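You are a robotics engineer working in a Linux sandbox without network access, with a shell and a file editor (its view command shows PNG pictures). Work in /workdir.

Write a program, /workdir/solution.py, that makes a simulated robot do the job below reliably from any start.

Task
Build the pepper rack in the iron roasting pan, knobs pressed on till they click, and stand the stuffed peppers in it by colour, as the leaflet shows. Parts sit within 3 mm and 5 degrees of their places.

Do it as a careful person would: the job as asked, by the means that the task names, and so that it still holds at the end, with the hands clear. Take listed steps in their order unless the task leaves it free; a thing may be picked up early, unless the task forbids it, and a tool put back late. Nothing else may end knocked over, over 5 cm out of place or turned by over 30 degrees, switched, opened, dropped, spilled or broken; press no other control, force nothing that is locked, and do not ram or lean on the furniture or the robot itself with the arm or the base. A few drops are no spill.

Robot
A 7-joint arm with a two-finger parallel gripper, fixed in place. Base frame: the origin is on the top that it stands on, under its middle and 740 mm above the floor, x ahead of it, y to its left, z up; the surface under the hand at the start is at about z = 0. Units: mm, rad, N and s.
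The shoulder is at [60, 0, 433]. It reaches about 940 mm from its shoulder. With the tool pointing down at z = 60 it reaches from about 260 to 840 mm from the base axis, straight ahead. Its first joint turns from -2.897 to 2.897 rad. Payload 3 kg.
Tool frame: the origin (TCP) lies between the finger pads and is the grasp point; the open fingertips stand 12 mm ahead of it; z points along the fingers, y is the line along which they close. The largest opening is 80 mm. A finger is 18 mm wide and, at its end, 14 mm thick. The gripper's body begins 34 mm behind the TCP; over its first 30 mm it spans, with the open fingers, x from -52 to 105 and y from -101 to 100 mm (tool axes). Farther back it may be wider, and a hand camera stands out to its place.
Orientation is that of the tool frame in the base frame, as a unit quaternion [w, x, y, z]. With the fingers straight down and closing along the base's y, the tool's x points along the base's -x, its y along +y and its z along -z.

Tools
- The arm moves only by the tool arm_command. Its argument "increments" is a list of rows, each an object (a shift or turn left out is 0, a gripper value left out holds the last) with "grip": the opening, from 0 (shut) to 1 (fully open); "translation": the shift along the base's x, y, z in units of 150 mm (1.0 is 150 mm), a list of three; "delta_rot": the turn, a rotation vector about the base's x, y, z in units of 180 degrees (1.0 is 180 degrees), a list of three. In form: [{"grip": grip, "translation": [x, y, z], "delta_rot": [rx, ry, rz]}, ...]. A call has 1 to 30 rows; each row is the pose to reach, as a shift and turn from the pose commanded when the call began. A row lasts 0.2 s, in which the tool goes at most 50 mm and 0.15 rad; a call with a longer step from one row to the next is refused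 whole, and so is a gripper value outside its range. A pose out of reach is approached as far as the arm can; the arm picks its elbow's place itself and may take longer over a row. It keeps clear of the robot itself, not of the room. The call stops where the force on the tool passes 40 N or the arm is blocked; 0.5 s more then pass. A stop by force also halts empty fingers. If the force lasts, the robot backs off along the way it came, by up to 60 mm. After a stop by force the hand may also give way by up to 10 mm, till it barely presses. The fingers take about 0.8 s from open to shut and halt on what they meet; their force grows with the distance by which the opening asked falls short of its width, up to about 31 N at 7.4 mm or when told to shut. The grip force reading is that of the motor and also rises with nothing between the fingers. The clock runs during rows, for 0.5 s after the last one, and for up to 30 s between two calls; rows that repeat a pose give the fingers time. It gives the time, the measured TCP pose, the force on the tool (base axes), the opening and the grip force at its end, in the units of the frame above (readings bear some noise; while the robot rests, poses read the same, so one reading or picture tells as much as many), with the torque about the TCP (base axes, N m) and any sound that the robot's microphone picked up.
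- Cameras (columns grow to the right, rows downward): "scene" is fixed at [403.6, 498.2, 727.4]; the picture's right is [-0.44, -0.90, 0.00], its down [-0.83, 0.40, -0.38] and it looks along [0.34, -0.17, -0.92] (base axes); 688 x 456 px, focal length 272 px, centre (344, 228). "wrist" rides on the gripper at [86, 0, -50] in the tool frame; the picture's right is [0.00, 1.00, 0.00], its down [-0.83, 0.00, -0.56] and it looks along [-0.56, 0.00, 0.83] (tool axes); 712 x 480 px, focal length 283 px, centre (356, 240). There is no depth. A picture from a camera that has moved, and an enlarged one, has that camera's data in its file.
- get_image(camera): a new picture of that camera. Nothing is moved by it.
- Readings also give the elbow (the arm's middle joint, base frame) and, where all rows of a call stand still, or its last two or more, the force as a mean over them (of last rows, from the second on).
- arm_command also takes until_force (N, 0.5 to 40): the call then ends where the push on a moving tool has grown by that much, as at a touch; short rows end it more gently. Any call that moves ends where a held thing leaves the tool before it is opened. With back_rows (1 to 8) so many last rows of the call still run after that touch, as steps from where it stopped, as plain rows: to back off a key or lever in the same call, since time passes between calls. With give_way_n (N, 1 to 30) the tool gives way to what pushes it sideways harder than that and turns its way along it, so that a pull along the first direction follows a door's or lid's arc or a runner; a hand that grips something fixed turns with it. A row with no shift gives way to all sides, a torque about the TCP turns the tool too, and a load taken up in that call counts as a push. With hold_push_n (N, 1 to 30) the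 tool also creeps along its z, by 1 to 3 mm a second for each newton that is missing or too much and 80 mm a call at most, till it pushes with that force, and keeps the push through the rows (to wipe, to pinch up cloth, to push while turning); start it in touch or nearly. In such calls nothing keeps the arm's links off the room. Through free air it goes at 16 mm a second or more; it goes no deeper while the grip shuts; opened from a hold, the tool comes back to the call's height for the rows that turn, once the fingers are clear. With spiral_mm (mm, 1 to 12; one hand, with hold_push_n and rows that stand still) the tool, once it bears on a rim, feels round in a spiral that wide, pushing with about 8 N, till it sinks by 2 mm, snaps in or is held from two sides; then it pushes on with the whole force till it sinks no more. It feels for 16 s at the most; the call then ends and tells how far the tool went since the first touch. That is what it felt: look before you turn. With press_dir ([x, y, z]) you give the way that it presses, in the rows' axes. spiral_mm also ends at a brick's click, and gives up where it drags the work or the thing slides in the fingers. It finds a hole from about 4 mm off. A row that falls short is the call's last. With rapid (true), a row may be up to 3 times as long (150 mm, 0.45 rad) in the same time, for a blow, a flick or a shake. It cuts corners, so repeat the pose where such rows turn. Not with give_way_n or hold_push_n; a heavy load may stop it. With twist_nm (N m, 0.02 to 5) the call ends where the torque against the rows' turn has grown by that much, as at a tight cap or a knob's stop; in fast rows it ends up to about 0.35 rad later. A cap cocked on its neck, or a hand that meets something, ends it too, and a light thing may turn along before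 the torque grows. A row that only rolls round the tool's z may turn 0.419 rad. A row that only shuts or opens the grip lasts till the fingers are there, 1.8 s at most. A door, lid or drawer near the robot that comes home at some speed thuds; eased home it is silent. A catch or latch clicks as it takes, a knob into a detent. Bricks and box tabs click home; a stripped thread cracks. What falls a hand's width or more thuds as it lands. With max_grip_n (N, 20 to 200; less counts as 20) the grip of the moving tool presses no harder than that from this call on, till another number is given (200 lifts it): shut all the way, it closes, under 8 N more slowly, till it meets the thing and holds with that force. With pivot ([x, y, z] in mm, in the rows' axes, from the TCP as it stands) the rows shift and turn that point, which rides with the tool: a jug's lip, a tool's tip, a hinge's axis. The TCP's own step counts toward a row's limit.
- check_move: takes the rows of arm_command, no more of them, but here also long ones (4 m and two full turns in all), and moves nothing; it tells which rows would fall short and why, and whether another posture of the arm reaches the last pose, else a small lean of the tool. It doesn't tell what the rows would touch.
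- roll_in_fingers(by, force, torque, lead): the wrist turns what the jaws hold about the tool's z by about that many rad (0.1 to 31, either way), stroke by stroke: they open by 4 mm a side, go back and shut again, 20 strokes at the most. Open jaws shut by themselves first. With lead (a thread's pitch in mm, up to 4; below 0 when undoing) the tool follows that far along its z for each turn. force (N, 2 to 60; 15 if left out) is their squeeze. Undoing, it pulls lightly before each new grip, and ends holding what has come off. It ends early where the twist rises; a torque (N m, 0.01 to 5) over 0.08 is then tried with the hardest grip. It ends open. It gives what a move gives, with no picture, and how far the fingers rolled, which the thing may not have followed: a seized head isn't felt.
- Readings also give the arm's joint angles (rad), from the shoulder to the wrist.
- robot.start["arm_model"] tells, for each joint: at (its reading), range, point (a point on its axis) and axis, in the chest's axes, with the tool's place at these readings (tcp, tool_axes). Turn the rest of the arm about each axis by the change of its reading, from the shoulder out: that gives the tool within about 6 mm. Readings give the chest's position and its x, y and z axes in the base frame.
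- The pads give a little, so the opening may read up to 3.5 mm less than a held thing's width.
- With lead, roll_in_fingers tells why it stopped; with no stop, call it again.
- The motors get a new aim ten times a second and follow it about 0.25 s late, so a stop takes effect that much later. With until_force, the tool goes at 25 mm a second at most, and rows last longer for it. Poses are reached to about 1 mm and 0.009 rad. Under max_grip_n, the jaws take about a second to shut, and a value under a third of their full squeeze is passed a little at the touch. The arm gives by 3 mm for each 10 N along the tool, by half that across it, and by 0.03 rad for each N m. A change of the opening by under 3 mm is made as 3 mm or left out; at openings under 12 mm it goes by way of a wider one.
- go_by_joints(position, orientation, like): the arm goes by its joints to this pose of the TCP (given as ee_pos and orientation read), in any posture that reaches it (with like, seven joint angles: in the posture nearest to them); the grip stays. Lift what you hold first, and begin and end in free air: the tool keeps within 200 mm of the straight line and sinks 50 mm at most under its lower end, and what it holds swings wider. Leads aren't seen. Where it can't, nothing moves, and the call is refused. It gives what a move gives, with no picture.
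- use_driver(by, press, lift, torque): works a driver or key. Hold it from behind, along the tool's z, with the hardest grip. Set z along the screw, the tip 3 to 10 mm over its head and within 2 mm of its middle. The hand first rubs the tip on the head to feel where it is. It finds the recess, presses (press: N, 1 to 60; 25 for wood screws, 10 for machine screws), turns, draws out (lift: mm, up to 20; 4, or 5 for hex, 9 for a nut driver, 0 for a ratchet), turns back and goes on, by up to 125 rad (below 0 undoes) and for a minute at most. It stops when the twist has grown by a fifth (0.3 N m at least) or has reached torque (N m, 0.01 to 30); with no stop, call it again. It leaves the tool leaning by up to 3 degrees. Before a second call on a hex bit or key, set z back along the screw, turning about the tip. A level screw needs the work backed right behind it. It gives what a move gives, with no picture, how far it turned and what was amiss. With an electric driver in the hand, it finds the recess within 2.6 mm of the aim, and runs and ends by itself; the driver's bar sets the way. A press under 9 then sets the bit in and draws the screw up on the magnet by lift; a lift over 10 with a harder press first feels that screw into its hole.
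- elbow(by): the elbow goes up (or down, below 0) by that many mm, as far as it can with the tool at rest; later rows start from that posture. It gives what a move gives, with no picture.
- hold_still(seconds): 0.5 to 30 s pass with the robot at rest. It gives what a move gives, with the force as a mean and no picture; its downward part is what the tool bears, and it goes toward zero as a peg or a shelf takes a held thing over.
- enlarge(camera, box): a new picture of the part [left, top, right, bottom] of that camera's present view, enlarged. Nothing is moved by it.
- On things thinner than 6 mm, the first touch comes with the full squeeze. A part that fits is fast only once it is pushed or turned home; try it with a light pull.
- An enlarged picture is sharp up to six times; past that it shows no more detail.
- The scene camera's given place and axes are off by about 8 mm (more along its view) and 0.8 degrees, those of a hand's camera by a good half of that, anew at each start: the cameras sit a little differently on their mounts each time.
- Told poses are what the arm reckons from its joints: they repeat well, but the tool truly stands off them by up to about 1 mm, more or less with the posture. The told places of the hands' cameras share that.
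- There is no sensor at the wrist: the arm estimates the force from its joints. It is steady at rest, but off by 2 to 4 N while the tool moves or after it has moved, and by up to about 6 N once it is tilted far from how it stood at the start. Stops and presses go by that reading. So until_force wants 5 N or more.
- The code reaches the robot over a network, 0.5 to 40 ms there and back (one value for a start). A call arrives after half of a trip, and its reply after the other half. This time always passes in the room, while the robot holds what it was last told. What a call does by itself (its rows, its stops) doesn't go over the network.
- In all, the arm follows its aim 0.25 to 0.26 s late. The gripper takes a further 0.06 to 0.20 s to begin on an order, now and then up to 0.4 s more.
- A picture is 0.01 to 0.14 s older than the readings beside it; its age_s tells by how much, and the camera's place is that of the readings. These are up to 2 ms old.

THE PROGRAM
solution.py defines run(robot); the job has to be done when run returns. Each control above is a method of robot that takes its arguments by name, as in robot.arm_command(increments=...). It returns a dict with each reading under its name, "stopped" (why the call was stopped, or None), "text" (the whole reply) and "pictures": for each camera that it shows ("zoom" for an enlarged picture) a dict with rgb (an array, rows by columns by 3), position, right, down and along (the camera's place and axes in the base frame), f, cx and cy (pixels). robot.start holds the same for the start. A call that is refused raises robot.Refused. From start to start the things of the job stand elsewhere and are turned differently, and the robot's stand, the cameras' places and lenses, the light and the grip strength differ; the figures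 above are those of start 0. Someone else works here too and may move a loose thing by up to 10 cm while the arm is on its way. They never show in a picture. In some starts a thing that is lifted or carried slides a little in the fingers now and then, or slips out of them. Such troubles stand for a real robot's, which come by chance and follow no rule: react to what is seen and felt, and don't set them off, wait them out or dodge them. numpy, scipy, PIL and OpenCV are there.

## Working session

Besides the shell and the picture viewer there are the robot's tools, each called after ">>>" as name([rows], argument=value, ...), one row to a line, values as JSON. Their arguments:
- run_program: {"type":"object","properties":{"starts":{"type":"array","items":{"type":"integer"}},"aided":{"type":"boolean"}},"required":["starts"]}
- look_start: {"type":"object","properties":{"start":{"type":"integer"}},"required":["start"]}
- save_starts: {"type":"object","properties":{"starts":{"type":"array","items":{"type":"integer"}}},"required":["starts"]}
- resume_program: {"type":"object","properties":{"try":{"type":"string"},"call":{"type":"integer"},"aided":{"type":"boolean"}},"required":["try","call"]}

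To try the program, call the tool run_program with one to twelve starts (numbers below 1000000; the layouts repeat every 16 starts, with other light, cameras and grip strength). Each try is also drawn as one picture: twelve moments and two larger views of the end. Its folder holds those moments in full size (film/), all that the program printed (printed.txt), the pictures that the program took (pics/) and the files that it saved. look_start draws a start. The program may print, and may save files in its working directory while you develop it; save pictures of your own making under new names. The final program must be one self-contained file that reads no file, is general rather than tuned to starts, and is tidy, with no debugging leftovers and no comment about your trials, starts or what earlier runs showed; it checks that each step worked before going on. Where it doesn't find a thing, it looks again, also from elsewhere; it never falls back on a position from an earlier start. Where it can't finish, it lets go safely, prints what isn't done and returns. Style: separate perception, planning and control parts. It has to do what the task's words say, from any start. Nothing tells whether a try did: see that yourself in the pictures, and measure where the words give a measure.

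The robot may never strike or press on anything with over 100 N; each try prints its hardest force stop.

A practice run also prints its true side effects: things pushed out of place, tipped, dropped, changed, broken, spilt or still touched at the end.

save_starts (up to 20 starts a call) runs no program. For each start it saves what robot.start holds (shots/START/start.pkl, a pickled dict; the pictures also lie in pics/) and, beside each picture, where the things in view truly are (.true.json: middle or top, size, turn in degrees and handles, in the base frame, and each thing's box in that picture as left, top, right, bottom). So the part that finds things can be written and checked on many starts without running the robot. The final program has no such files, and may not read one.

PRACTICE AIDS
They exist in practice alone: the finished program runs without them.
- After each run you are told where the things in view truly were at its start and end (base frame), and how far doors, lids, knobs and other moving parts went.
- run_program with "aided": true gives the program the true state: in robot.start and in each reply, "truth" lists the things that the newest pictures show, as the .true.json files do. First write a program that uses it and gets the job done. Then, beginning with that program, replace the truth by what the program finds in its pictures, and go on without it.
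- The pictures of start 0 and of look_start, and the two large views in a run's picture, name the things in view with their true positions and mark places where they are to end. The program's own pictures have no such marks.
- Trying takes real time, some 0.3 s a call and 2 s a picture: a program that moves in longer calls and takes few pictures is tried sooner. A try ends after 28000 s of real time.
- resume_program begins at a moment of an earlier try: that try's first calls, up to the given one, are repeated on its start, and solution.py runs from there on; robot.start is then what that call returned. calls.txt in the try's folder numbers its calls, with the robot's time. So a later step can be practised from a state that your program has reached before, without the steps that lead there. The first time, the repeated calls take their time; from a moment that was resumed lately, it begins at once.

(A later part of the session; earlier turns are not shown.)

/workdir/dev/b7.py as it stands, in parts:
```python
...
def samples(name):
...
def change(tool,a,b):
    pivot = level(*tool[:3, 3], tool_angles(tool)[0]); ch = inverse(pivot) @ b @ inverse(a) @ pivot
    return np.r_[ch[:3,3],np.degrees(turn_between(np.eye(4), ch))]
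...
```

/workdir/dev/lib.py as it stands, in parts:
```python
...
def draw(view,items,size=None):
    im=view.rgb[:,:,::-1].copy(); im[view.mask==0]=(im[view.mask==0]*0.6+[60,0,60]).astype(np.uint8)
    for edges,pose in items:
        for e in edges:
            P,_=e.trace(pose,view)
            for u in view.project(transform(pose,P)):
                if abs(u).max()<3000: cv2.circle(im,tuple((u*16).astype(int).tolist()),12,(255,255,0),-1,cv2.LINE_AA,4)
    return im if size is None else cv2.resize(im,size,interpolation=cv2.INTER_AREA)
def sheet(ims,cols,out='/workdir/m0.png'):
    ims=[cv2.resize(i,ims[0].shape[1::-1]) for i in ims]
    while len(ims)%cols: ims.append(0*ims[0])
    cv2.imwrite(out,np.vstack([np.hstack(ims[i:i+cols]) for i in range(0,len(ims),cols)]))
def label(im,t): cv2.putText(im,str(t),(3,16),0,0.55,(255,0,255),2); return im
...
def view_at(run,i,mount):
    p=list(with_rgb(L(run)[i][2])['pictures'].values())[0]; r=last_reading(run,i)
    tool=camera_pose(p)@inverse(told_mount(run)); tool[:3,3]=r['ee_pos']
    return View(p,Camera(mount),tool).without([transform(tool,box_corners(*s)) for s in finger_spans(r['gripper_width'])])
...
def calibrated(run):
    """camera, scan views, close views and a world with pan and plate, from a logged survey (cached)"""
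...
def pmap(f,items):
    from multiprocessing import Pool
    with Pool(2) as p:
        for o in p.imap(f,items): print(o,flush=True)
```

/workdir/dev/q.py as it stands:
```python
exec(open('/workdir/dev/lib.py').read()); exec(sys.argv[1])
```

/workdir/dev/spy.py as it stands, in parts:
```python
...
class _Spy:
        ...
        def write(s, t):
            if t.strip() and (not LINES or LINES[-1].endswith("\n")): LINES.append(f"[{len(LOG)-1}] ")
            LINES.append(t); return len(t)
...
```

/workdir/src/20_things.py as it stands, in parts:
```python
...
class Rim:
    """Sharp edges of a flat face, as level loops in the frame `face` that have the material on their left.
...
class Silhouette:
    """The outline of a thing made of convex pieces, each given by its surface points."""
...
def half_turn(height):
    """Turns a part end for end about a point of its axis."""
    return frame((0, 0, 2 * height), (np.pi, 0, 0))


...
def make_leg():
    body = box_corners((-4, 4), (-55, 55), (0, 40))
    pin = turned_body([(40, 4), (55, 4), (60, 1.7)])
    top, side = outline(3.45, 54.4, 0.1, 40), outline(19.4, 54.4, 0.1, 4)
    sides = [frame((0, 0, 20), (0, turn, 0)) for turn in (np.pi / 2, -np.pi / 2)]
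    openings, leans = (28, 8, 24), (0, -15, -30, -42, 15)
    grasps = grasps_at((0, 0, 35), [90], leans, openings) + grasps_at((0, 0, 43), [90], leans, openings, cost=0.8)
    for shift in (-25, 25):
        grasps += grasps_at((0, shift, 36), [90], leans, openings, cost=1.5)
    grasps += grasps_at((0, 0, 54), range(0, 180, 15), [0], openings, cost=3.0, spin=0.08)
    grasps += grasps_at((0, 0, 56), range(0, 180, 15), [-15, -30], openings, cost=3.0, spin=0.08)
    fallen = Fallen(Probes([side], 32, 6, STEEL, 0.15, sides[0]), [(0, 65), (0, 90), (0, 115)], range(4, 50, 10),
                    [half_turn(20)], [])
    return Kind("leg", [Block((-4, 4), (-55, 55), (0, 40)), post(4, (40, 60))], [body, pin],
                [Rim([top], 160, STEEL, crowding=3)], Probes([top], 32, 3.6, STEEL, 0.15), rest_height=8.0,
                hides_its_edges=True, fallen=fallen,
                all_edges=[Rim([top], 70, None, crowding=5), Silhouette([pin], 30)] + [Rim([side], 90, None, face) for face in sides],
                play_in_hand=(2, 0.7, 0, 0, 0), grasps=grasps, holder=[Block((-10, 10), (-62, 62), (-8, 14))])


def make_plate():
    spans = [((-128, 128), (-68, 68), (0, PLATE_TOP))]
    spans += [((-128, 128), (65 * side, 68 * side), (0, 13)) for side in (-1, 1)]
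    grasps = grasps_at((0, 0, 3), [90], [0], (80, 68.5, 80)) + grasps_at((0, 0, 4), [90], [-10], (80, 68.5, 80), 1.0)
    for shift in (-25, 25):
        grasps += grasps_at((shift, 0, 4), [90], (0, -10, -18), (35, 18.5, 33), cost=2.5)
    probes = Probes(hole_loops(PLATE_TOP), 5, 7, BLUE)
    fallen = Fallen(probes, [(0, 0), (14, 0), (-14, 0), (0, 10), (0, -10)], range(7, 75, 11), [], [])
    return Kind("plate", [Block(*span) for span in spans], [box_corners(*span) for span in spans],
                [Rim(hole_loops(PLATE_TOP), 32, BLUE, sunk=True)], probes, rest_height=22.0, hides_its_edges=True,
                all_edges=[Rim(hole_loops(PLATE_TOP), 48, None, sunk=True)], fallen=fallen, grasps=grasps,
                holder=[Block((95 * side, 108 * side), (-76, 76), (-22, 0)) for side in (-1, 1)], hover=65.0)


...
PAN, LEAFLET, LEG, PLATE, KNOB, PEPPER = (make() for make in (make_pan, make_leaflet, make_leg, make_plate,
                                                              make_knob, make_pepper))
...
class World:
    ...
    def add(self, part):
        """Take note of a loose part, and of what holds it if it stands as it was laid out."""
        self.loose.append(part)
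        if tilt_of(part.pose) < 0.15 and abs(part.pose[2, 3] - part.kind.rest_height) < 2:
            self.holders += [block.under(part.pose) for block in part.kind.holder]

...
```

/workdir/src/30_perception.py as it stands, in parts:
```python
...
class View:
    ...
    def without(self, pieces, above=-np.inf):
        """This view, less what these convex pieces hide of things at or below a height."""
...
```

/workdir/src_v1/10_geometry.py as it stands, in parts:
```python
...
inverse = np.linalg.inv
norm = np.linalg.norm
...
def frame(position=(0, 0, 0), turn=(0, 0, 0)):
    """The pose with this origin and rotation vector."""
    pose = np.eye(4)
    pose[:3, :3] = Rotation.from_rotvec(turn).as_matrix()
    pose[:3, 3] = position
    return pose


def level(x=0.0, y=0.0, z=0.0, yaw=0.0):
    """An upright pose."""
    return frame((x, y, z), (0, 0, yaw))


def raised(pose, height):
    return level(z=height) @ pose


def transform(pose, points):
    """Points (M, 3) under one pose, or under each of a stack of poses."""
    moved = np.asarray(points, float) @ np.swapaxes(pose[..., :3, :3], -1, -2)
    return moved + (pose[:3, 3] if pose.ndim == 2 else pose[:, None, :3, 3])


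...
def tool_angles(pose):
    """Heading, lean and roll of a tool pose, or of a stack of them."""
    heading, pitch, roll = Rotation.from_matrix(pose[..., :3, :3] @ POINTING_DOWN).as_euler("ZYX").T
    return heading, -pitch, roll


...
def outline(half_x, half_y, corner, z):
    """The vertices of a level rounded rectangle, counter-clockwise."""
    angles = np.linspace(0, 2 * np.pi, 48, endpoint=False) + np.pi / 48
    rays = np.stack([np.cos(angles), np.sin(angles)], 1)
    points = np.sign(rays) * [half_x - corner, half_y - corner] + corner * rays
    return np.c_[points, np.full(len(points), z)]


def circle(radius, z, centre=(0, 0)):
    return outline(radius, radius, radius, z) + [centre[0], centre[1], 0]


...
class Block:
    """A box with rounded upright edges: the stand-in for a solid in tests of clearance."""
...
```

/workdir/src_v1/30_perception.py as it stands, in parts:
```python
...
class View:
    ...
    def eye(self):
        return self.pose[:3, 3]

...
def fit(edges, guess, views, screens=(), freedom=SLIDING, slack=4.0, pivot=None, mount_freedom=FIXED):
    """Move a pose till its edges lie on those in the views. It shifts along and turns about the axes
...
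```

View /workdir/m0.png

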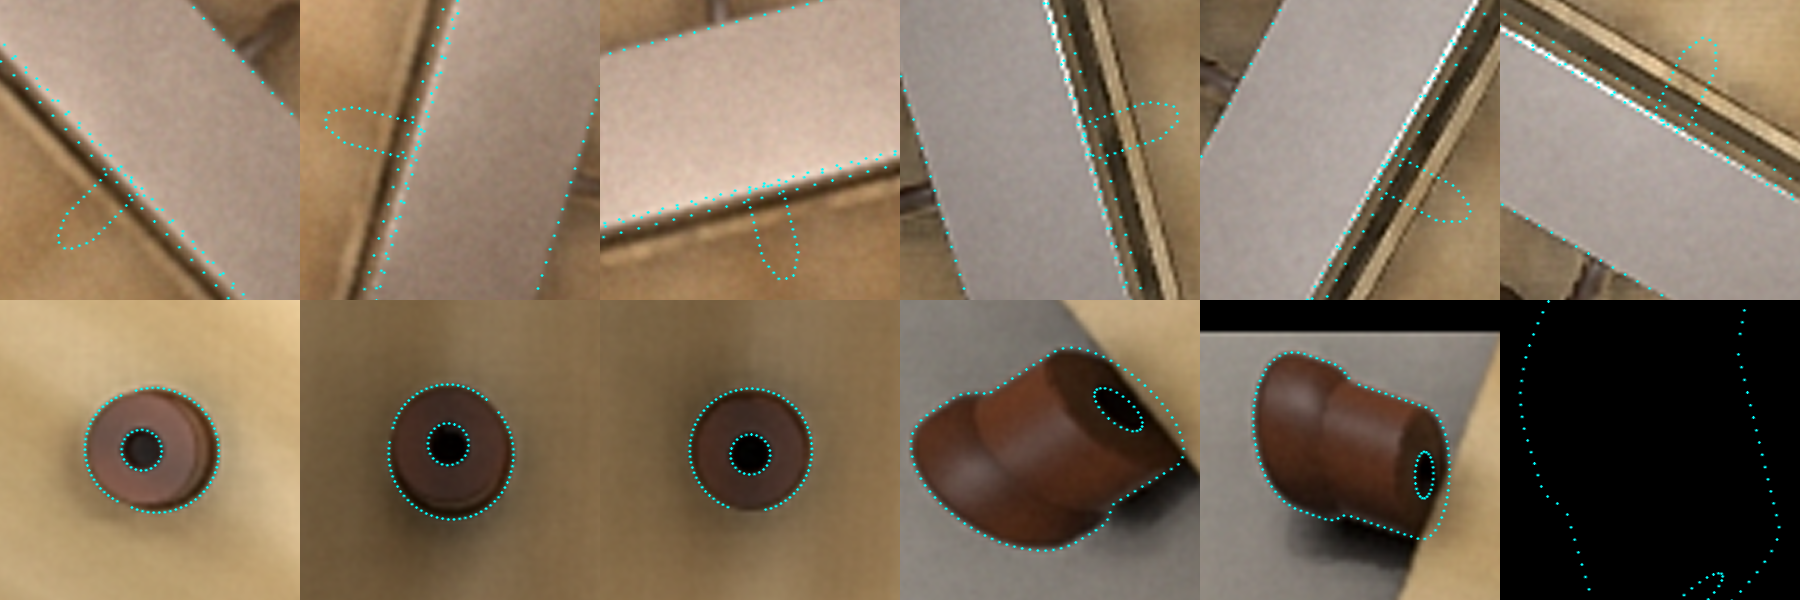

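```bash
cd /workdir; ls runs/017_start1 runs/017_start1/film | head -40; cat runs/017_start1/out.txt | cut -c1-200 | head -60
```

```text
runs/017_start1:
calls.txt
dev.pkl
film
film.png
log.pkl
out.txt
pics
printed.txt
solution.py

runs/017_start1/film:
00_0s.png
01_18s.png
02_52s.png
03_72s.png
04_92s.png
05_113s.png
06_141s.png
07_171s.png
08_204s.png
09_239s.png
10_298s.png
11_327s.png
[16] find pan 1 of 1 ['[278, -95, 0]'] | [(0.94, 0.95, 278, -95), (0.52, 0.56, 205, -95), (0.52, 0.51, 302, -66), (0.6, 0.46, 229, -137)]
[16] find plate 1 of 1 ['[143, -403, 22]'] | [(0.97, 0.94, 143, -403), (0.87, 0.81, 107, -438), (0.72, 0.64, 95, -389), (0.76, 0.64, 179, -368)]
[16] find leaflet 1 of 1 ['[463, -190, 0]'] | [(0.29, 0.56, 558, -49), (0.76, 0.48, 463, -190), (0.3, 0.63, 381, -119), (0.76, 0.48, 463, -190)]
[39]  see plate sup 0.95 clear 0.97 doubt 0.25 [2.4, 2.9] 0.5
[39] find leg 2 of 2 ['[114, -220, 8]', '[64, -269, 8]'] | [(0.97, 0.85, 114, -220), (0.94, 0.85, 64, -269), (0.67, 0.69, 98, -204), (0.52, 0.62, 48, -253), (0.65, 0.68, 76, -281)]
[39] find knob 2 of 2 ['[27, -337, 8]', '[-85, -364, 8]'] | [(0.9, 0.82, 27, -337), (0.92, 0.79, -85, -364), (0.37, 0.32, -61, -364)]
[43]  see pan sup 0.99 clear 0.90 doubt 0.13 [0.2, 0.8] 0.3
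[43] find pepper 11 of 11 ['r[515, 32, 5]', 'g[475, 71, 5]', 'r[514, 111, 5]', 'r[435, 32, 5]', 'g[593, 111, 5]', 'y[475, -8, 5]', 'y[554, 151, 5]', 'g[396, 71, 5]', 'y[435, 111, 5]', 'g[475, 150, 5]'
[48] find pepper 11 of 11 ['y[435, 111, 5]', 'r[515, 32, 5]', 'g[593, 111, 5]', 'r[515, 190, 5]', 'y[554, 150, 5]', 'r[515, 111, 5]', 'g[475, 71, 5]', 'g[396, 71, 5]', 'g[475, 150, 5]', 'r[436, 32, 5]
[56] TAKE leg 4.8 [-1.0, -30.0] [-89.0, -30.0] [0.0, 0.0, 56.0] 79.9
[57]  see leg sup 1.00 clear 0.81 doubt 0.07 [0.0, 0.5] 0.0
[64] Setback: the hand could not rise: stopped in row 2: the held thing left the tool; the commanded pose is now the measured one.
[70]  see pan sup 0.96 clear 0.90 doubt 0.13 [0.1, -0.0] 0.0
[77]  see plate sup 0.98 clear 0.89 doubt 0.14 [0.4, 0.4] -0.1
[77]  see leg sup 1.00 clear 0.89 doubt 0.16 [0.2, 0.5] -0.1
[77]  see knob sup 1.00 clear 0.87 doubt 0.15 [0.5, 0.2] 0.0
[77]  see knob sup 0.99 clear 0.76 doubt 0.16 [1.1, 0.2] 0.0
[77] find leg 0 of 1 [] | [(0.55, 0.63, 108, -338), (0.57, 0.65, 125, -321), (0.59, 0.65, 143, -303), (0.56, 0.62, 96, -351)]
[80] find leg 0 of 1 [] | [(0.55, 0.64, 96, -351), (0.57, 0.68, 111, -335), (0.56, 0.67, 78, -368), (0.6, 0.63, 55, -392)]
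[84] find leg 0 of 1 [] | [(0.5, 0.04, 167, -187), (0.54, 0.64, 146, -302), (0.54, 0.61, 128, -320), (0.48, 0.65, 111, -337)]
[87] find leg 1 of 1 ['[71, -177, 8]'] | [(0.41, 0.61, 375, -270), (0.98, 0.7, 71, -177), (0.43, 0.59, 388, -253), (0.45, 0.56, 362, -288)]
[91] TAKE leg 5.7 [1.0, -30.0] [-74.0, -30.0] [0.0, 0.0, 56.0] 114.7
[92]  see leg sup 0.95 clear 0.84 doubt 0.07 [0.2, -0.4] 0.0
[103]  hand leg sup 0.95 doubt 0.14 [-0.0, -0.4, 0.0] [0.0, -0.0, 0.0]
[104]  see pan sup 0.75 clear 0.81 doubt 0.10 [0.3, -0.0] -0.0
[108]  seated [0.1, -0.5, -0.1] [] True
[112]  see pan sup 0.75 clear 0.83 doubt 0.12 [-0.2, 0.3] 0.0
[112]  see leg sup 0.98 clear 0.88 doubt 0.11 [0.3, -0.6] -0.0
[119] TAKE leg 4.5 [37.0, -42.0] [5.0, -42.0] [0.0, 25.0, 36.0] 141.1
[120]  see leg sup 0.44 clear -0.14 doubt 0.11 [0.8, 0.6] 0.4
[120] Setback: the leg is not where it was.
[124]  see pan sup 0.97 clear 0.88 doubt 0.15 [-0.0, 0.2] -0.1
[131]  see plate sup 0.77 clear 0.75 doubt 0.19 [-0.2, 0.2] -0.4
[131]  see knob sup 0.92 clear 0.79 doubt 0.18 [-0.2, 0.2] 0.0
[131]  see knob sup 1.00 clear 0.76 doubt 0.22 [0.2, 0.3] 0.0
[131] find leg 0 of 1 [] | [(0.37, 0.46, 73, -265), (0.39, 0.01, 168, -185), (0.34, 0.21, 88, -285), (0.43, 0.06, 185, -204)]
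[134] find leg 0 of 1 [] | [(0.52, 0.47, 73, -265), (0.63, 0.2, 133, -249), (0.46, 0.32, 137, -194), (0.36, 0.19, 162, -255)]
[138] find leg 0 of 1 [] | [(0.51, 0.59, 175, -185), (0.46, 0.65, 153, -157), (0.52, 0.19, 153, -173), (0.4, 0.6, 194, -200)]
[142] find leg 0 of 1 [] | [(0.54, 0.56, 338, -34), (0.4, 0.44, 126, -210), (0.36, 0.35, 353, -56), (0.49, 0.67, 127, -322)]
[142] find leg 0 of 1 [] | []
[146] find leg 0 of 1 [] | [(0.53, -0.17, 154, -176), (0.5, 0.64, 138, -299), (0.42, 0.6, 147, -158), (0.47, 0.63, 121, -317)]
[149] find leg 0 of 1 [] | [(0.49, 0.04, 162, -189), (0.5, 0.7, 180, -196), (0.45, 0.03, 149, -175), (0.5, 0.65, 85, -364)]
[149] Setback: a leg was not found.
[154]  see pan sup 0.97 clear 0.88 doubt 0.16 [0.0, -0.4] 0.1
[161]  see plate sup 0.87 clear 0.79 doubt 0.17 [0.3, 0.2] 0.2
[161]  see knob sup 0.98 clear 0.82 doubt 0.17 [0.3, 0.0] 0.0
[161]  see knob sup 1.00 clear 0.79 doubt 0.17 [0.3, -0.1] 0.0
[161] find leg 0 of 1 [] | [(0.39, 0.41, 73, -265), (0.38, 0.13, 171, -189), (0.32, 0.15, 159, -176), (0.23, 0.31, 57, -248)]
[164] find leg 0 of 1 [] | [(0.53, 0.49, 73, -265), (0.33, 0.24, 132, -225), (0.6, 0.24, 132, -248), (0.43, 0.12, 113, -209)]
[167] find leg 0 of 1 [] | [(0.48, 0.59, 175, -185), (0.44, 0.46, 160, -169), (0.32, 0.48, 186, -194), (0.4, 0.62, 141, -142)]
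[171] find leg 0 of 1 [] | [(0.45, 0.45, 340, -41), (0.48, 0.43, 130, -216), (0.49, 0.65, 126, -324), (0.54, 0.51, -2, -385)]
[171] find leg 0 of 1 [] | []
[175] find leg 0 of 1 [] | [(0.5, 0.52, 166, -179), (0.48, 0.63, 138, -299), (0.52, 0.66, 123, -314), (0.46, 0.62, 155, -162)]
[178] find leg 0 of 1 [] | [(0.48, -0.07, 169, -195), (0.52, 0.7, 184, -194), (0.58, 0.65, 84, -366), (0.52, 0.63, 122, -328)]
[178] Setback: a leg was not found.
[183]  see pan sup 0.97 clear 0.88 doubt 0.15 [-0.1, 0.2] -0.1
[190]  see plate sup 0.75 clear 0.78 doubt 0.20 [-0.5, -0.2] -0.1
[190]  see knob sup 0.84 clear 0.77 doubt 0.18 [-0.5, -0.1] 0.0
[190]  see knob sup 0.77 clear 0.76 doubt 0.19 [-0.6, 0.2] 0.0
[190] find leg 0 of 1 [] | [(0.36, 0.14, 164, -182), (0.33, 0.4, 72, -267), (0.36, 0.15, 87, -285), (0.33, 0.23, 55, -252)]
```

```bash
cd /workdir; python dev/q.py "
truth_moves('017_start1','leg',30)
calls('017_start1',76,92)
" | cut -c1-170
```

```text
  63 rack leg [  64. -269.   63. -135.    0.]
  64 rack leg [  84. -251.   19.   45.  106.]
  98 rack leg [ 114. -220.   62. -135.    0.]
  99 rack leg [ 114. -220.  108. -135.    0.]
  101 rack leg [ 361.  -16.  105. -137.    0.]
  105 rack leg [ 361.  -17.   63. -137.    0.]
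  108 rack leg [ 362.  -17.   35. -137.    0.]
76 arm_comm 9  100.1 [103.7, -295.5, 199.0] [-1.3, -0.5, 1.5] 0.0    
77 get_image
78 check_mo 1  None None None None    every row is in reach
79 arm_comm 1  101.7 [103.6, -295.6, 199.0] [-1.3, -0.5, 1.3] 0.0    
80 get_image
81 check_mo 17  None None None None    every row is in reach
82 arm_comm 17  106.1 [19.9, -288.7, 198.9] [0.7, 0.3, 0.0] 0.0    
83 go_by_jo 0  107.4 [20.1, -288.6, 199.0] [0.5, 0.0, -0.6] 0.0    
84 get_image
85 check_mo 15  None None None None    every row is in reach
86 arm_comm 15  111.4 [224.9, -305.4, 199.5] [-0.3, -0.9, 0.6] 0.0    
87 get_image
88 check_mo 5  None None None None    every row is in reach
89 arm_comm 5  114.7 [113.7, -219.2, 133.8] [-0.7, -0.1, 0.7] 28.1    
90 check_mo 24  None None None None    every row is in reach
91 check_mo 13  None None None None    every row is in reach
```

View /workdir/runs/017_start1/film.png

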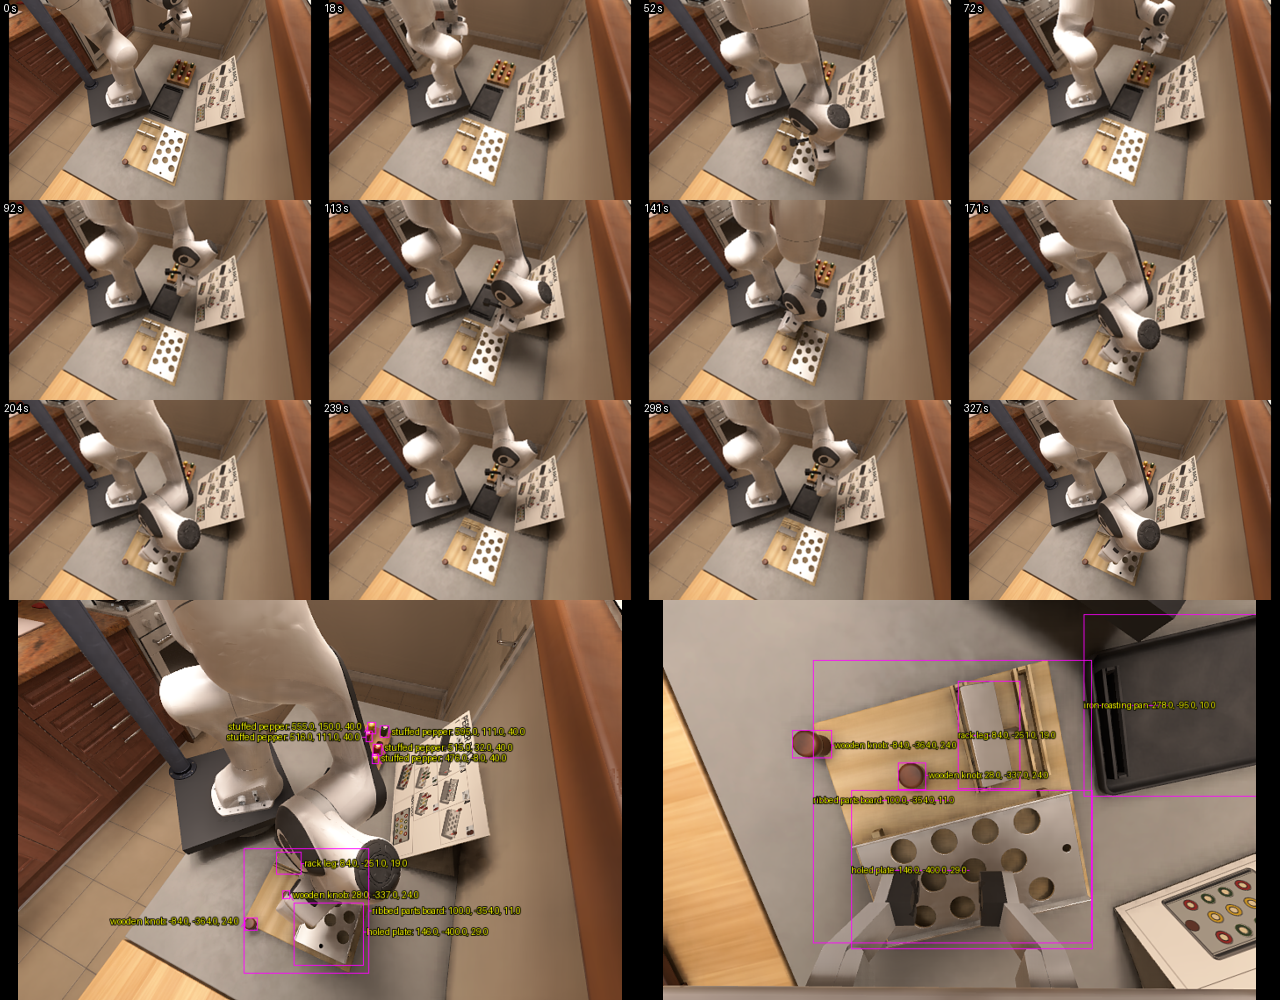

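```bash
cd /workdir; python dev/q.py "
for r in ['017_start12','017_start13','017_start4','017_start6','017_start9','017_start8']: slides(r)
" | cut -c1-170 | head -20; grep -h "TAKE leg\|hand leg" runs/017_start12/out.txt runs/017_start13/out.txt | cut -c1-120 | awk 'NR<8 || /TAKE/' | head -20; grep -h "hand leg" runs/017_start13/out.txt; cat dev/b7.py dev/b8.py
```

```text
  017_start12 rack leg calls 61 63 65 362 first [ 0.1 -0.4 -6.7  2.5  1.   0. ] last [-0.  -0.4 -8.7  1.   0.  -0.4]
  017_start13 rack leg calls 53 55 57 73 first [-0.1 -0.3 -3.4  2.2  0.  -0.2] last [-0.5 -0.7 -3.7  1.2  2.  -0.2]
  017_start13 stuffed pepper calls 213 223 224 224 first [-1.1 -0.3 12.   0.   0.  -0.2] last [-1.1 -0.3 12.   0.   0.  -0.2]
  017_start13 stuffed pepper calls 261 265 269 276 first [-11.3   0.5   2.6   0.   24.    0. ] last [ 0.8  0.4  0.3  0.  -1.   0. ]
  017_start4 stuffed pepper calls 185 194 195 195 first [ 0.2 -0.1 11.8  0.   0.   0. ] last [ 0.2 -0.1 11.8  0.   0.   0. ]
  017_start4 stuffed pepper calls 237 241 245 252 first [-11.3   0.    2.3   0.   26.    0. ] last [ 0.1 -1.2 -0.3  0.   1.   0. ]
  017_start4 stuffed pepper calls 339 343 347 354 first [-11.1   0.6   2.4   0.   25.    0. ] last [-0.7  0.5 -0.3  0.   0.   0. ]
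  017_start6 wooden knob calls 121 125 126 137 first [-0.1 -0.2 -0.   0.   5.   0. ] last [ 0.4 -0.4 -0.4  0.   2.   0. ]
  017_start6 stuffed pepper calls 209 219 220 220 first [ 0.7 -1.7 11.4  0.  -1.  -0.7] last [ 0.7 -1.7 11.4  0.  -1.  -0.7]
  017_start6 stuffed pepper calls 259 263 267 274 first [-11.2  -0.4   2.4   0.   25.    0. ] last [ 0.2  0.2 -0.3  0.   0.   0. ]
  017_start9 stuffed pepper calls 202 211 212 212 first [-0.4  1.8 12.3  0.   0.   0. ] last [-0.4  1.8 12.3  0.   0.   0. ]
  017_start9 stuffed pepper calls 226 235 236 238 first [-0.5 -2.5  0.1  0.   0.   0. ] last [-0.3 -1.9  0.2  0.   1.   0. ]
  017_start9 stuffed pepper calls 399 403 404 410 first [ 1.2 -2.5 -0.   0.   0.   0. ] last [ 1.3 -2.8 -0.1  0.   1.   0. ]
[55] TAKE leg 5.1 [1.0, -30.0] [-63.0, -30.0] [0.0, 0.0, 56.0] 78.6
[67]  hand leg sup 0.68 doubt 0.13 [-0.8, 1.0, 0.0] [0.0, 0.0, 2.0]
[76]  hand leg sup 0.77 doubt 0.13 [0.2, 0.0, 0.0] [-0.0, -0.0, -0.1]
[86]  hand leg sup 0.84 doubt 0.16 [-0.3, 0.2, 0.0] [-0.0, -0.0, -0.0]
[95]  hand leg sup 0.63 doubt 0.16 [0.3, -0.1, -0.0] [0.0, -0.0, 0.3]
[104]  hand leg sup 0.66 doubt 0.21 [0.0, 0.0, 0.0] [-0.0, 0.0, -0.5]
[118]  hand leg sup 0.78 doubt 0.12 [0.0, -0.3, 0.0] [-0.0, 0.0, 0.2]
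[47] TAKE leg 3.8 [10.0, -15.0] [-3.0, -15.0] [0.0, 0.0, 56.0] 68.8
[81] TAKE leg 2.7 [-40.0, -30.0] [-48.0, -30.0] [0.0, 0.0, 43.0] 101.7
[58]  hand leg sup 0.68 doubt 0.05 [-1.6, -1.9, 0.0] [-0.0, 0.0, 2.0]
[67]  hand leg sup 0.68 doubt 0.08 [-1.7, 2.3, -0.0] [0.0, -0.0, -0.1]
[90]  hand leg sup 0.84 doubt 0.08 [-0.0, 0.5, -0.0] [-0.0, 0.0, -0.2]
exec(open('/workdir/dev/lib.py').read())
def samples(name):
    out=[]
    for d in sorted(glob.glob('/workdir/runs/01[4-9]*/dev.pkl')+glob.glob('/workdir/runs/0[2-9]*/dev.pkl')):
        run=d.split('/')[-2]; last=-99
        for e in dev_of(run):
            if e[1]!=name: continue
            if e[0]-last>16: out.append((run,e[0],e[2],e[3]))
            last=e[0]
    return out
def change(tool,a,b):
    pivot = level(*tool[:3, 3], tool_angles(tool)[0]); ch = inverse(pivot) @ b @ inverse(a) @ pivot
    return np.r_[ch[:3,3],np.degrees(turn_between(np.eye(4), ch))]
if __name__=='__main__':
    ims=[]; seen=set()
    for run,i,h,m in samples('leg'):
        v=view_at(run,i,m); v.mask[:]=1; g=inverse(h); key=(round(g[2,3]/4),round(np.degrees(tool_angles(g)[1])/8),round(np.degrees(tool_angles(g)[0])/30)%6)
        if key in seen: continue
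        seen.add(key); ims.append(label(draw(v,[(LEG.edges_in_hand,v.carrier@h)],(475,320)),f'{run} {i} z{g[2,3]:.0f} {np.degrees(tool_angles(g)[:2]).round()}'))
    print(len(samples('leg')),len(ims)); sheet(ims[:12],4)
exec(open('/workdir/dev/b7.py').read().split("if __name__")[0])
class Ends(Rim):
    def __init__(s,n):
        xs=np.linspace(-2.8,2.8,n); s.cue=None; s.sunk=False
        s.points=np.array([(x,y*54.8,39.8) for y in(-1,1) for x in xs]); s.tangents=np.array([(-y,0,0) for y in(-1,1) for x in xs],float)
body,pin=LEG.pieces
def ends(y,z=40):
    e=Ends(12); e.points[:,1]=np.sign(e.points[:,1])*y; e.points[:,2]=z; return e
V={'face':[Rim([outline(3.45,54.4,.1,40)],60,None),ends(54.4)],
   'faceS':[Rim([outline(3.45,54.4,.1,40)],60,STEEL),ends(54.4)],
   'face+tip':[Rim([outline(3.45,54.4,.1,40)],60,None),ends(54.4),Rim([circle(1.7,60)],16,None)],
   'face+pin':[Rim([outline(3.45,54.4,.1,40)],60,None),ends(54.4),Silhouette([pin],24)]}
S=[s for s in samples('leg') if s[0] not in('016_start1','015_start1','014_start1')]
def one(a):
    name,fr=a; rng=np.random.default_rng(0); res={}
    for run,i,h,m in S:
        if run[:3]<='016' and run not in ('015_start11',): 
            try: m=calibrated(run)[0].mount
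            except Exception: pass
        v=view_at(run,i,m); tool=v.carrier; true=tool@h; g=inverse(h); spin=0.08*(g[2,3]>50)
        piv=level(*tool[:3,3],tool_angles(tool)[0])
        for k in range(3):
            d=frame(rng.normal(size=3)*(2,0,2),rng.normal(size=3)*(0,0.04*(spin==0),spin*.6)) if k else np.eye(4)
            r=fit(V[name],piv@d@inverse(piv)@true,[v.without([])],(),(fr[0],0.7,fr[2],fr[3],fr[1],max(spin,0.02)),4.0,piv)
            e=transform(r.pose,[(0,-55,0),(0,55,0)])-transform(true,[(0,-55,0),(0,55,0)])
            res.setdefault((spin>0,k>0),[]).append((np.abs(norm(e[:,:2],axis=1)).max(),np.abs(e[:,2]).max(),r.support))
    return f'{name:9}{fr} '+' | '.join(f'{"pin" if k[0] else "flat"}{"*" if k[1] else ""} '+str(np.percentile(np.array(x)[:,:2],[50,90],axis=0).T.ravel().round(1))+' %.2f'%np.median(np.array(x)[:,2]) for k,x in sorted(res.items()))
if __name__=='__main__':
    for run in set(s[0] for s in S):
        try: calibrated(run)
        except Exception as e: print(run,e)
    pmap(one,[(n,f) for n in V for f in ((3,0.08,3,0.01),(1.5,0.02,1.5,0.005),(2,0,2,0))])
```

```bash
cd /workdir; cat > dev/b10.py <<'EOF'
exec(open('/workdir/dev/b7.py').read().split("if __name__")[0])
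ims=[]; seen=set()
for run,i,h,m in sorted(samples('leg'),key=lambda s:s[0] not in('017_start12','017_start13')):
    v=view_at(run,i,m); v.mask[:]=1; g=inverse(h); key=(round(g[2,3]/4),round(np.degrees(tool_angles(g)[1])/8),round(np.degrees(tool_angles(g)[0])/45)%4,run in('017_start12','017_start13'))
    if key in seen: continue
    seen.add(key); ims.append(label(draw(v,[(LEG.all_edges,v.carrier@h)],(475,320)),f'{run} {i} z{g[2,3]:.0f} {np.degrees(tool_angles(g)[:2]).round()}'))
print(len(samples('leg')),len(ims)); sheet(ims[:12],4)
EOF
OMP_NUM_THREADS=1 python dev/b10.py
```

```text
45 12
```

View /workdir/m0.png

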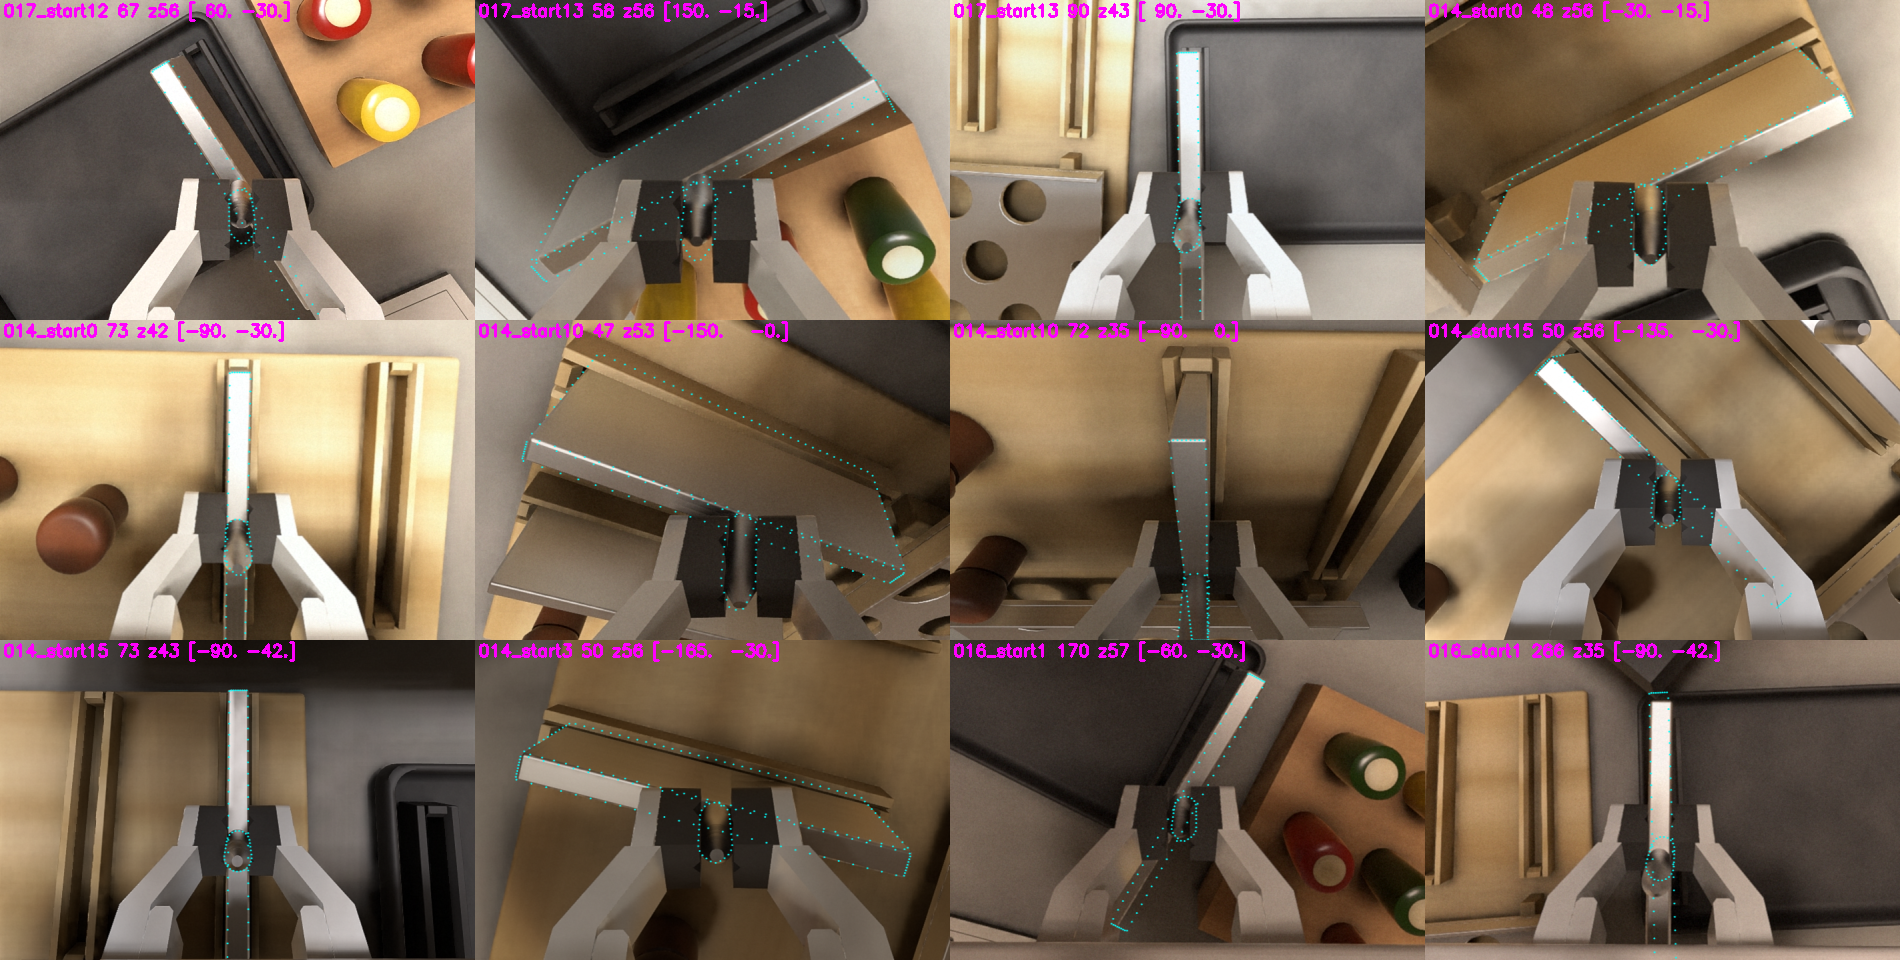

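```bash
cd /workdir; cat > dev/b11.py <<'EOF'
exec(open('/workdir/dev/b7.py').read().split("if __name__")[0])
body,pin=LEG.pieces
top,side=outline(3.45,54.4,0.1,40),outline(19.4,54.4,0.1,4)
sides=[frame((0,0,20),(0,t,0)) for t in (np.pi/2,-np.pi/2)]
T=Rim([top],70,None,crowding=5); SS=[Rim([side],90,None,f) for f in sides]
V={'top':[T],'top+pin+sides':[T,Silhouette([pin],30)]+SS,'top+pin+tip+sides':[T,Silhouette([pin],30),Rim([circle(1.7,60)],16,None)]+SS,
   'top+sil+tip':[T,Silhouette([body,pin],60),Rim([circle(1.7,60)],16,None)]}
SLID={'017_start12':(67,(0,-.2,-6.7),2.2),'017_start13':(58,(0,-.2,-3.4),2.2)}
S=[s for s in samples('leg') if s[0] not in('016_start1','015_start1','014_start1') and not (s[0]=='017_start12' and s[1]>70)]
def one(a):
    name,fr,starts=a; rng=np.random.default_rng(0); res={}; extra=''
    for run,i,h,m in S:
        if run[:3]<='016' and run not in ('015_start11',): 
            try: m=calibrated(run)[0].mount
            except Exception: pass
        v=view_at(run,i,m); tool=v.carrier; true=tool@h; g=inverse(h); spin=0.08*(g[2,3]>50)
        piv=level(*tool[:3,3],tool_angles(tool)[0]); slid=run in SLID and SLID[run][0]==i
        for k in range(1 if slid else 2):
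            d=frame((0,0,rng.uniform(2,10)),(0,0,spin*.5*rng.normal())) if k else np.eye(4)
            guess=piv@d@inverse(piv)@true
            r=max((fit(V[name],raised(guess,-dz),[v.without([])],(),(fr[0],fr[1],fr[2],0.0,fr[3],max(spin,0.01)),3.0,piv) for dz in starts),key=lambda r:r.support)
            if slid: extra+=f' {change(tool,true,r.pose).round(1)}'; continue
            e=transform(r.pose,[(0,-55,0),(0,55,0)])-transform(true,[(0,-55,0),(0,55,0)])
            res.setdefault((spin>0,k>0),[]).append((np.abs(norm(e[:,:2],axis=1)).max(),np.abs(e[:,2]).max(),r.support))
    return f'{name:18}{fr} '+' | '.join(f'{"pin" if k[0] else "flat"}{"*" if k[1] else ""} '+str(np.percentile(np.array(x)[:,:2],[50,90],axis=0).T.ravel().round(1))+' %.2f'%np.median(np.array(x)[:,2]) for k,x in sorted(res.items()))+'\n     '+extra
if __name__=='__main__':
    pmap(one,[(n,f,(0,4,8)) for n in V for f in ((1,0.5,3,0),(0.3,0.3,3,0))])
EOF
time OMP_NUM_THREADS=1 python dev/b11.py 2>&1 | cut -c1-230
```

```text
top               (1, 0.5, 3, 0) flat [ 0.9  1.7  3.9 12.2] 0.89 | flat* [ 1.1  1.7  3.8 12.2] 0.90 | pin [0.8 1.7 0.4 4.4] 0.90 | pin* [1.2 5.2 2.5 5. ] 0.90
      [ -0.2  -1.2 -10.7   0.    0.    2.8] [ 0.2 -0.3 -4.  -0.  -0.   2. ]
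top               (0.3, 0.3, 3, 0) flat [ 0.9  1.7  3.9 12.1] 0.90 | flat* [ 1.   1.7  3.7 12.1] 0.89 | pin [0.8 1.7 0.4 4.5] 0.91 | pin* [1.1 5.2 2.1 4.9] 0.91
      [ -0.2  -1.1 -10.5  -0.   -0.    2.7] [ 0.2 -0.3 -4.  -0.  -0.   2. ]
top+pin+sides     (1, 0.5, 3, 0) flat [0.6 1.3 0.4 3.9] 0.83 | flat* [0.7 1.3 0.3 1.9] 0.82 | pin [0.5 1.5 0.3 3.8] 0.73 | pin* [0.5 1.1 0.2 0.5] 0.74
      [-0.4 -0.3 -6.4  0.   0.   2.6] [ 0.5 -0.2 -4.  -0.  -0.   1.8]
top+pin+sides     (0.3, 0.3, 3, 0) flat [0.7 1.3 0.4 3.9] 0.83 | flat* [0.7 1.  0.3 2.1] 0.83 | pin [0.6 1.5 0.3 3.8] 0.74 | pin* [0.6 1.3 0.3 1.2] 0.73
      [-0.4 -0.3 -6.4  0.  -0.   2.6] [ 0.5 -0.2 -4.  -0.   0.   1.8]
top+pin+tip+sides (1, 0.5, 3, 0) flat [0.7 1.5 0.4 4.9] 0.78 | flat* [0.7 1.3 0.2 1.7] 0.78 | pin [0.6 1.3 0.2 0.4] 0.74 | pin* [0.6 1.5 0.2 0.4] 0.74
      [-0.4 -0.2 -6.1  0.  -0.   2.5] [ 0.5 -0.2 -4.  -0.   0.   1.8]
top+pin+tip+sides (0.3, 0.3, 3, 0) flat [0.7 1.5 0.4 4.9] 0.76 | flat* [0.6 0.9 0.2 0.6] 0.76 | pin [0.6 1.4 0.2 0.4] 0.74 | pin* [0.6 1.1 0.2 0.4] 0.74
      [-0.4 -0.2 -6.1  0.   0.   2.5] [ 0.5 -0.2 -4.  -0.  -0.   1.8]
top+sil+tip       (1, 0.5, 3, 0) flat [0.8 1.2 0.4 5.9] 0.63 | flat* [0.8 1.2 0.4 4.9] 0.61 | pin [0.7 1.6 0.4 5.4] 0.73 | pin* [0.7 1.5 0.4 0.5] 0.72
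      [-0.5 -0.1 -6.   0.   0.   2.5] [ 0.4 -0.3 -4.3 -0.  -0.   2.1]
top+sil+tip       (0.3, 0.3, 3, 0) flat [0.7 1.2 0.4 5.8] 0.61 | flat* [0.7 1.1 0.3 2.4] 0.61 | pin [0.7 1.6 0.4 2.1] 0.73 | pin* [0.7 1.2 0.3 0.4] 0.72
      [-0.5 -0.1 -6.   0.   0.   2.5] [ 0.4 -0.2 -4.3  0.  -0.   2.1]
real	0m50.045s
user	1m36.819s
sys	0m1.799s
```

```bash
cd /workdir; python - <<'EOF'
import re
p='src/20_things.py'; s=open(p).read()
old=s[s.index('                all_edges=[Rim([top], 70, None, crowding=5)'):s.index('def make_plate')]
new='''                all_edges=[Rim([top], 70, None, face, crowding=5) for face in (np.eye(4), half_turn(20))]
                + [Rim([side], 90, None, face) for face in sides] + [Silhouette([pin], 44), Rim([circle(1.7, 60)], 14, None)],
                play_in_hand=(1, 0.5, 3, 0, 0), grasps=grasps, holder=[Block((-10, 10), (-62, 62), (-8, 14))])


'''
s=s.replace(old,new); open(p,'w').write(s)
EOF
time OMP_NUM_THREADS=1 python dev/b9.py | cut -c1-250
```

```text
017_start1 4s 0.67 [  84.  -250.    17.1] ax[ 0.69  0.67 -0.29] tilt 107 | 0.38 [ 135.4 -193.1   35.9] ax[-0.72 -0.69 -0.  ] tilt 90 | 0.32 [  73.4 -260.5   26.7] ax[-0.57 -0.56  0.61] tilt 53
   alts [0.79, 0.82]
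017_start11 4s 0.67 [ 253.5 -123.    17. ] ax[ 0.01 -0.95 -0.3 ] tilt 108 | 0.49 [ 252.3 -119.8   31.6] ax[ 0.04 -0.91 -0.42] tilt 115 | 0.43 [ 276.6 -103.1   23.1] ax[0.16 0.96 0.21] tilt 78
   alts [0.8, 0.74]
017_start8 6s 0.41 [ 346.6 -152.6   24.6] ax[-0. -0. -1.] tilt 180 | 0.39 [ 346.6 -152.6   24.6] ax[-0. -0. -1.] tilt 180 | 0.39 [ 346.6 -152.6   24.6] ax[-0. -0. -1.] tilt 180
   alts [1.0, 0.57, 0.51, 0.61, 0.99, 0.82, 0.63, 0.63, 0.54, 0.49]
016_start2 6s 0.59 [  39.8 -306.5   15.6] ax[-0.74 -0.67  0.04] tilt 88 | 0.23 [  77.4 -286.1   65.8] ax[ 0.71 -0.27  0.65] tilt 50 | 0.08 [  72.9 -293.1   59.1] ax[0.73 0.36 0.59] tilt 54
   alts [0.82, 0.47, 0.43, 0.61, 0.62, 0.51, 0.41, 0.51, 0.46, 0.65]
real	0m13.546s
user	0m25.663s
sys	0m0.386s
```

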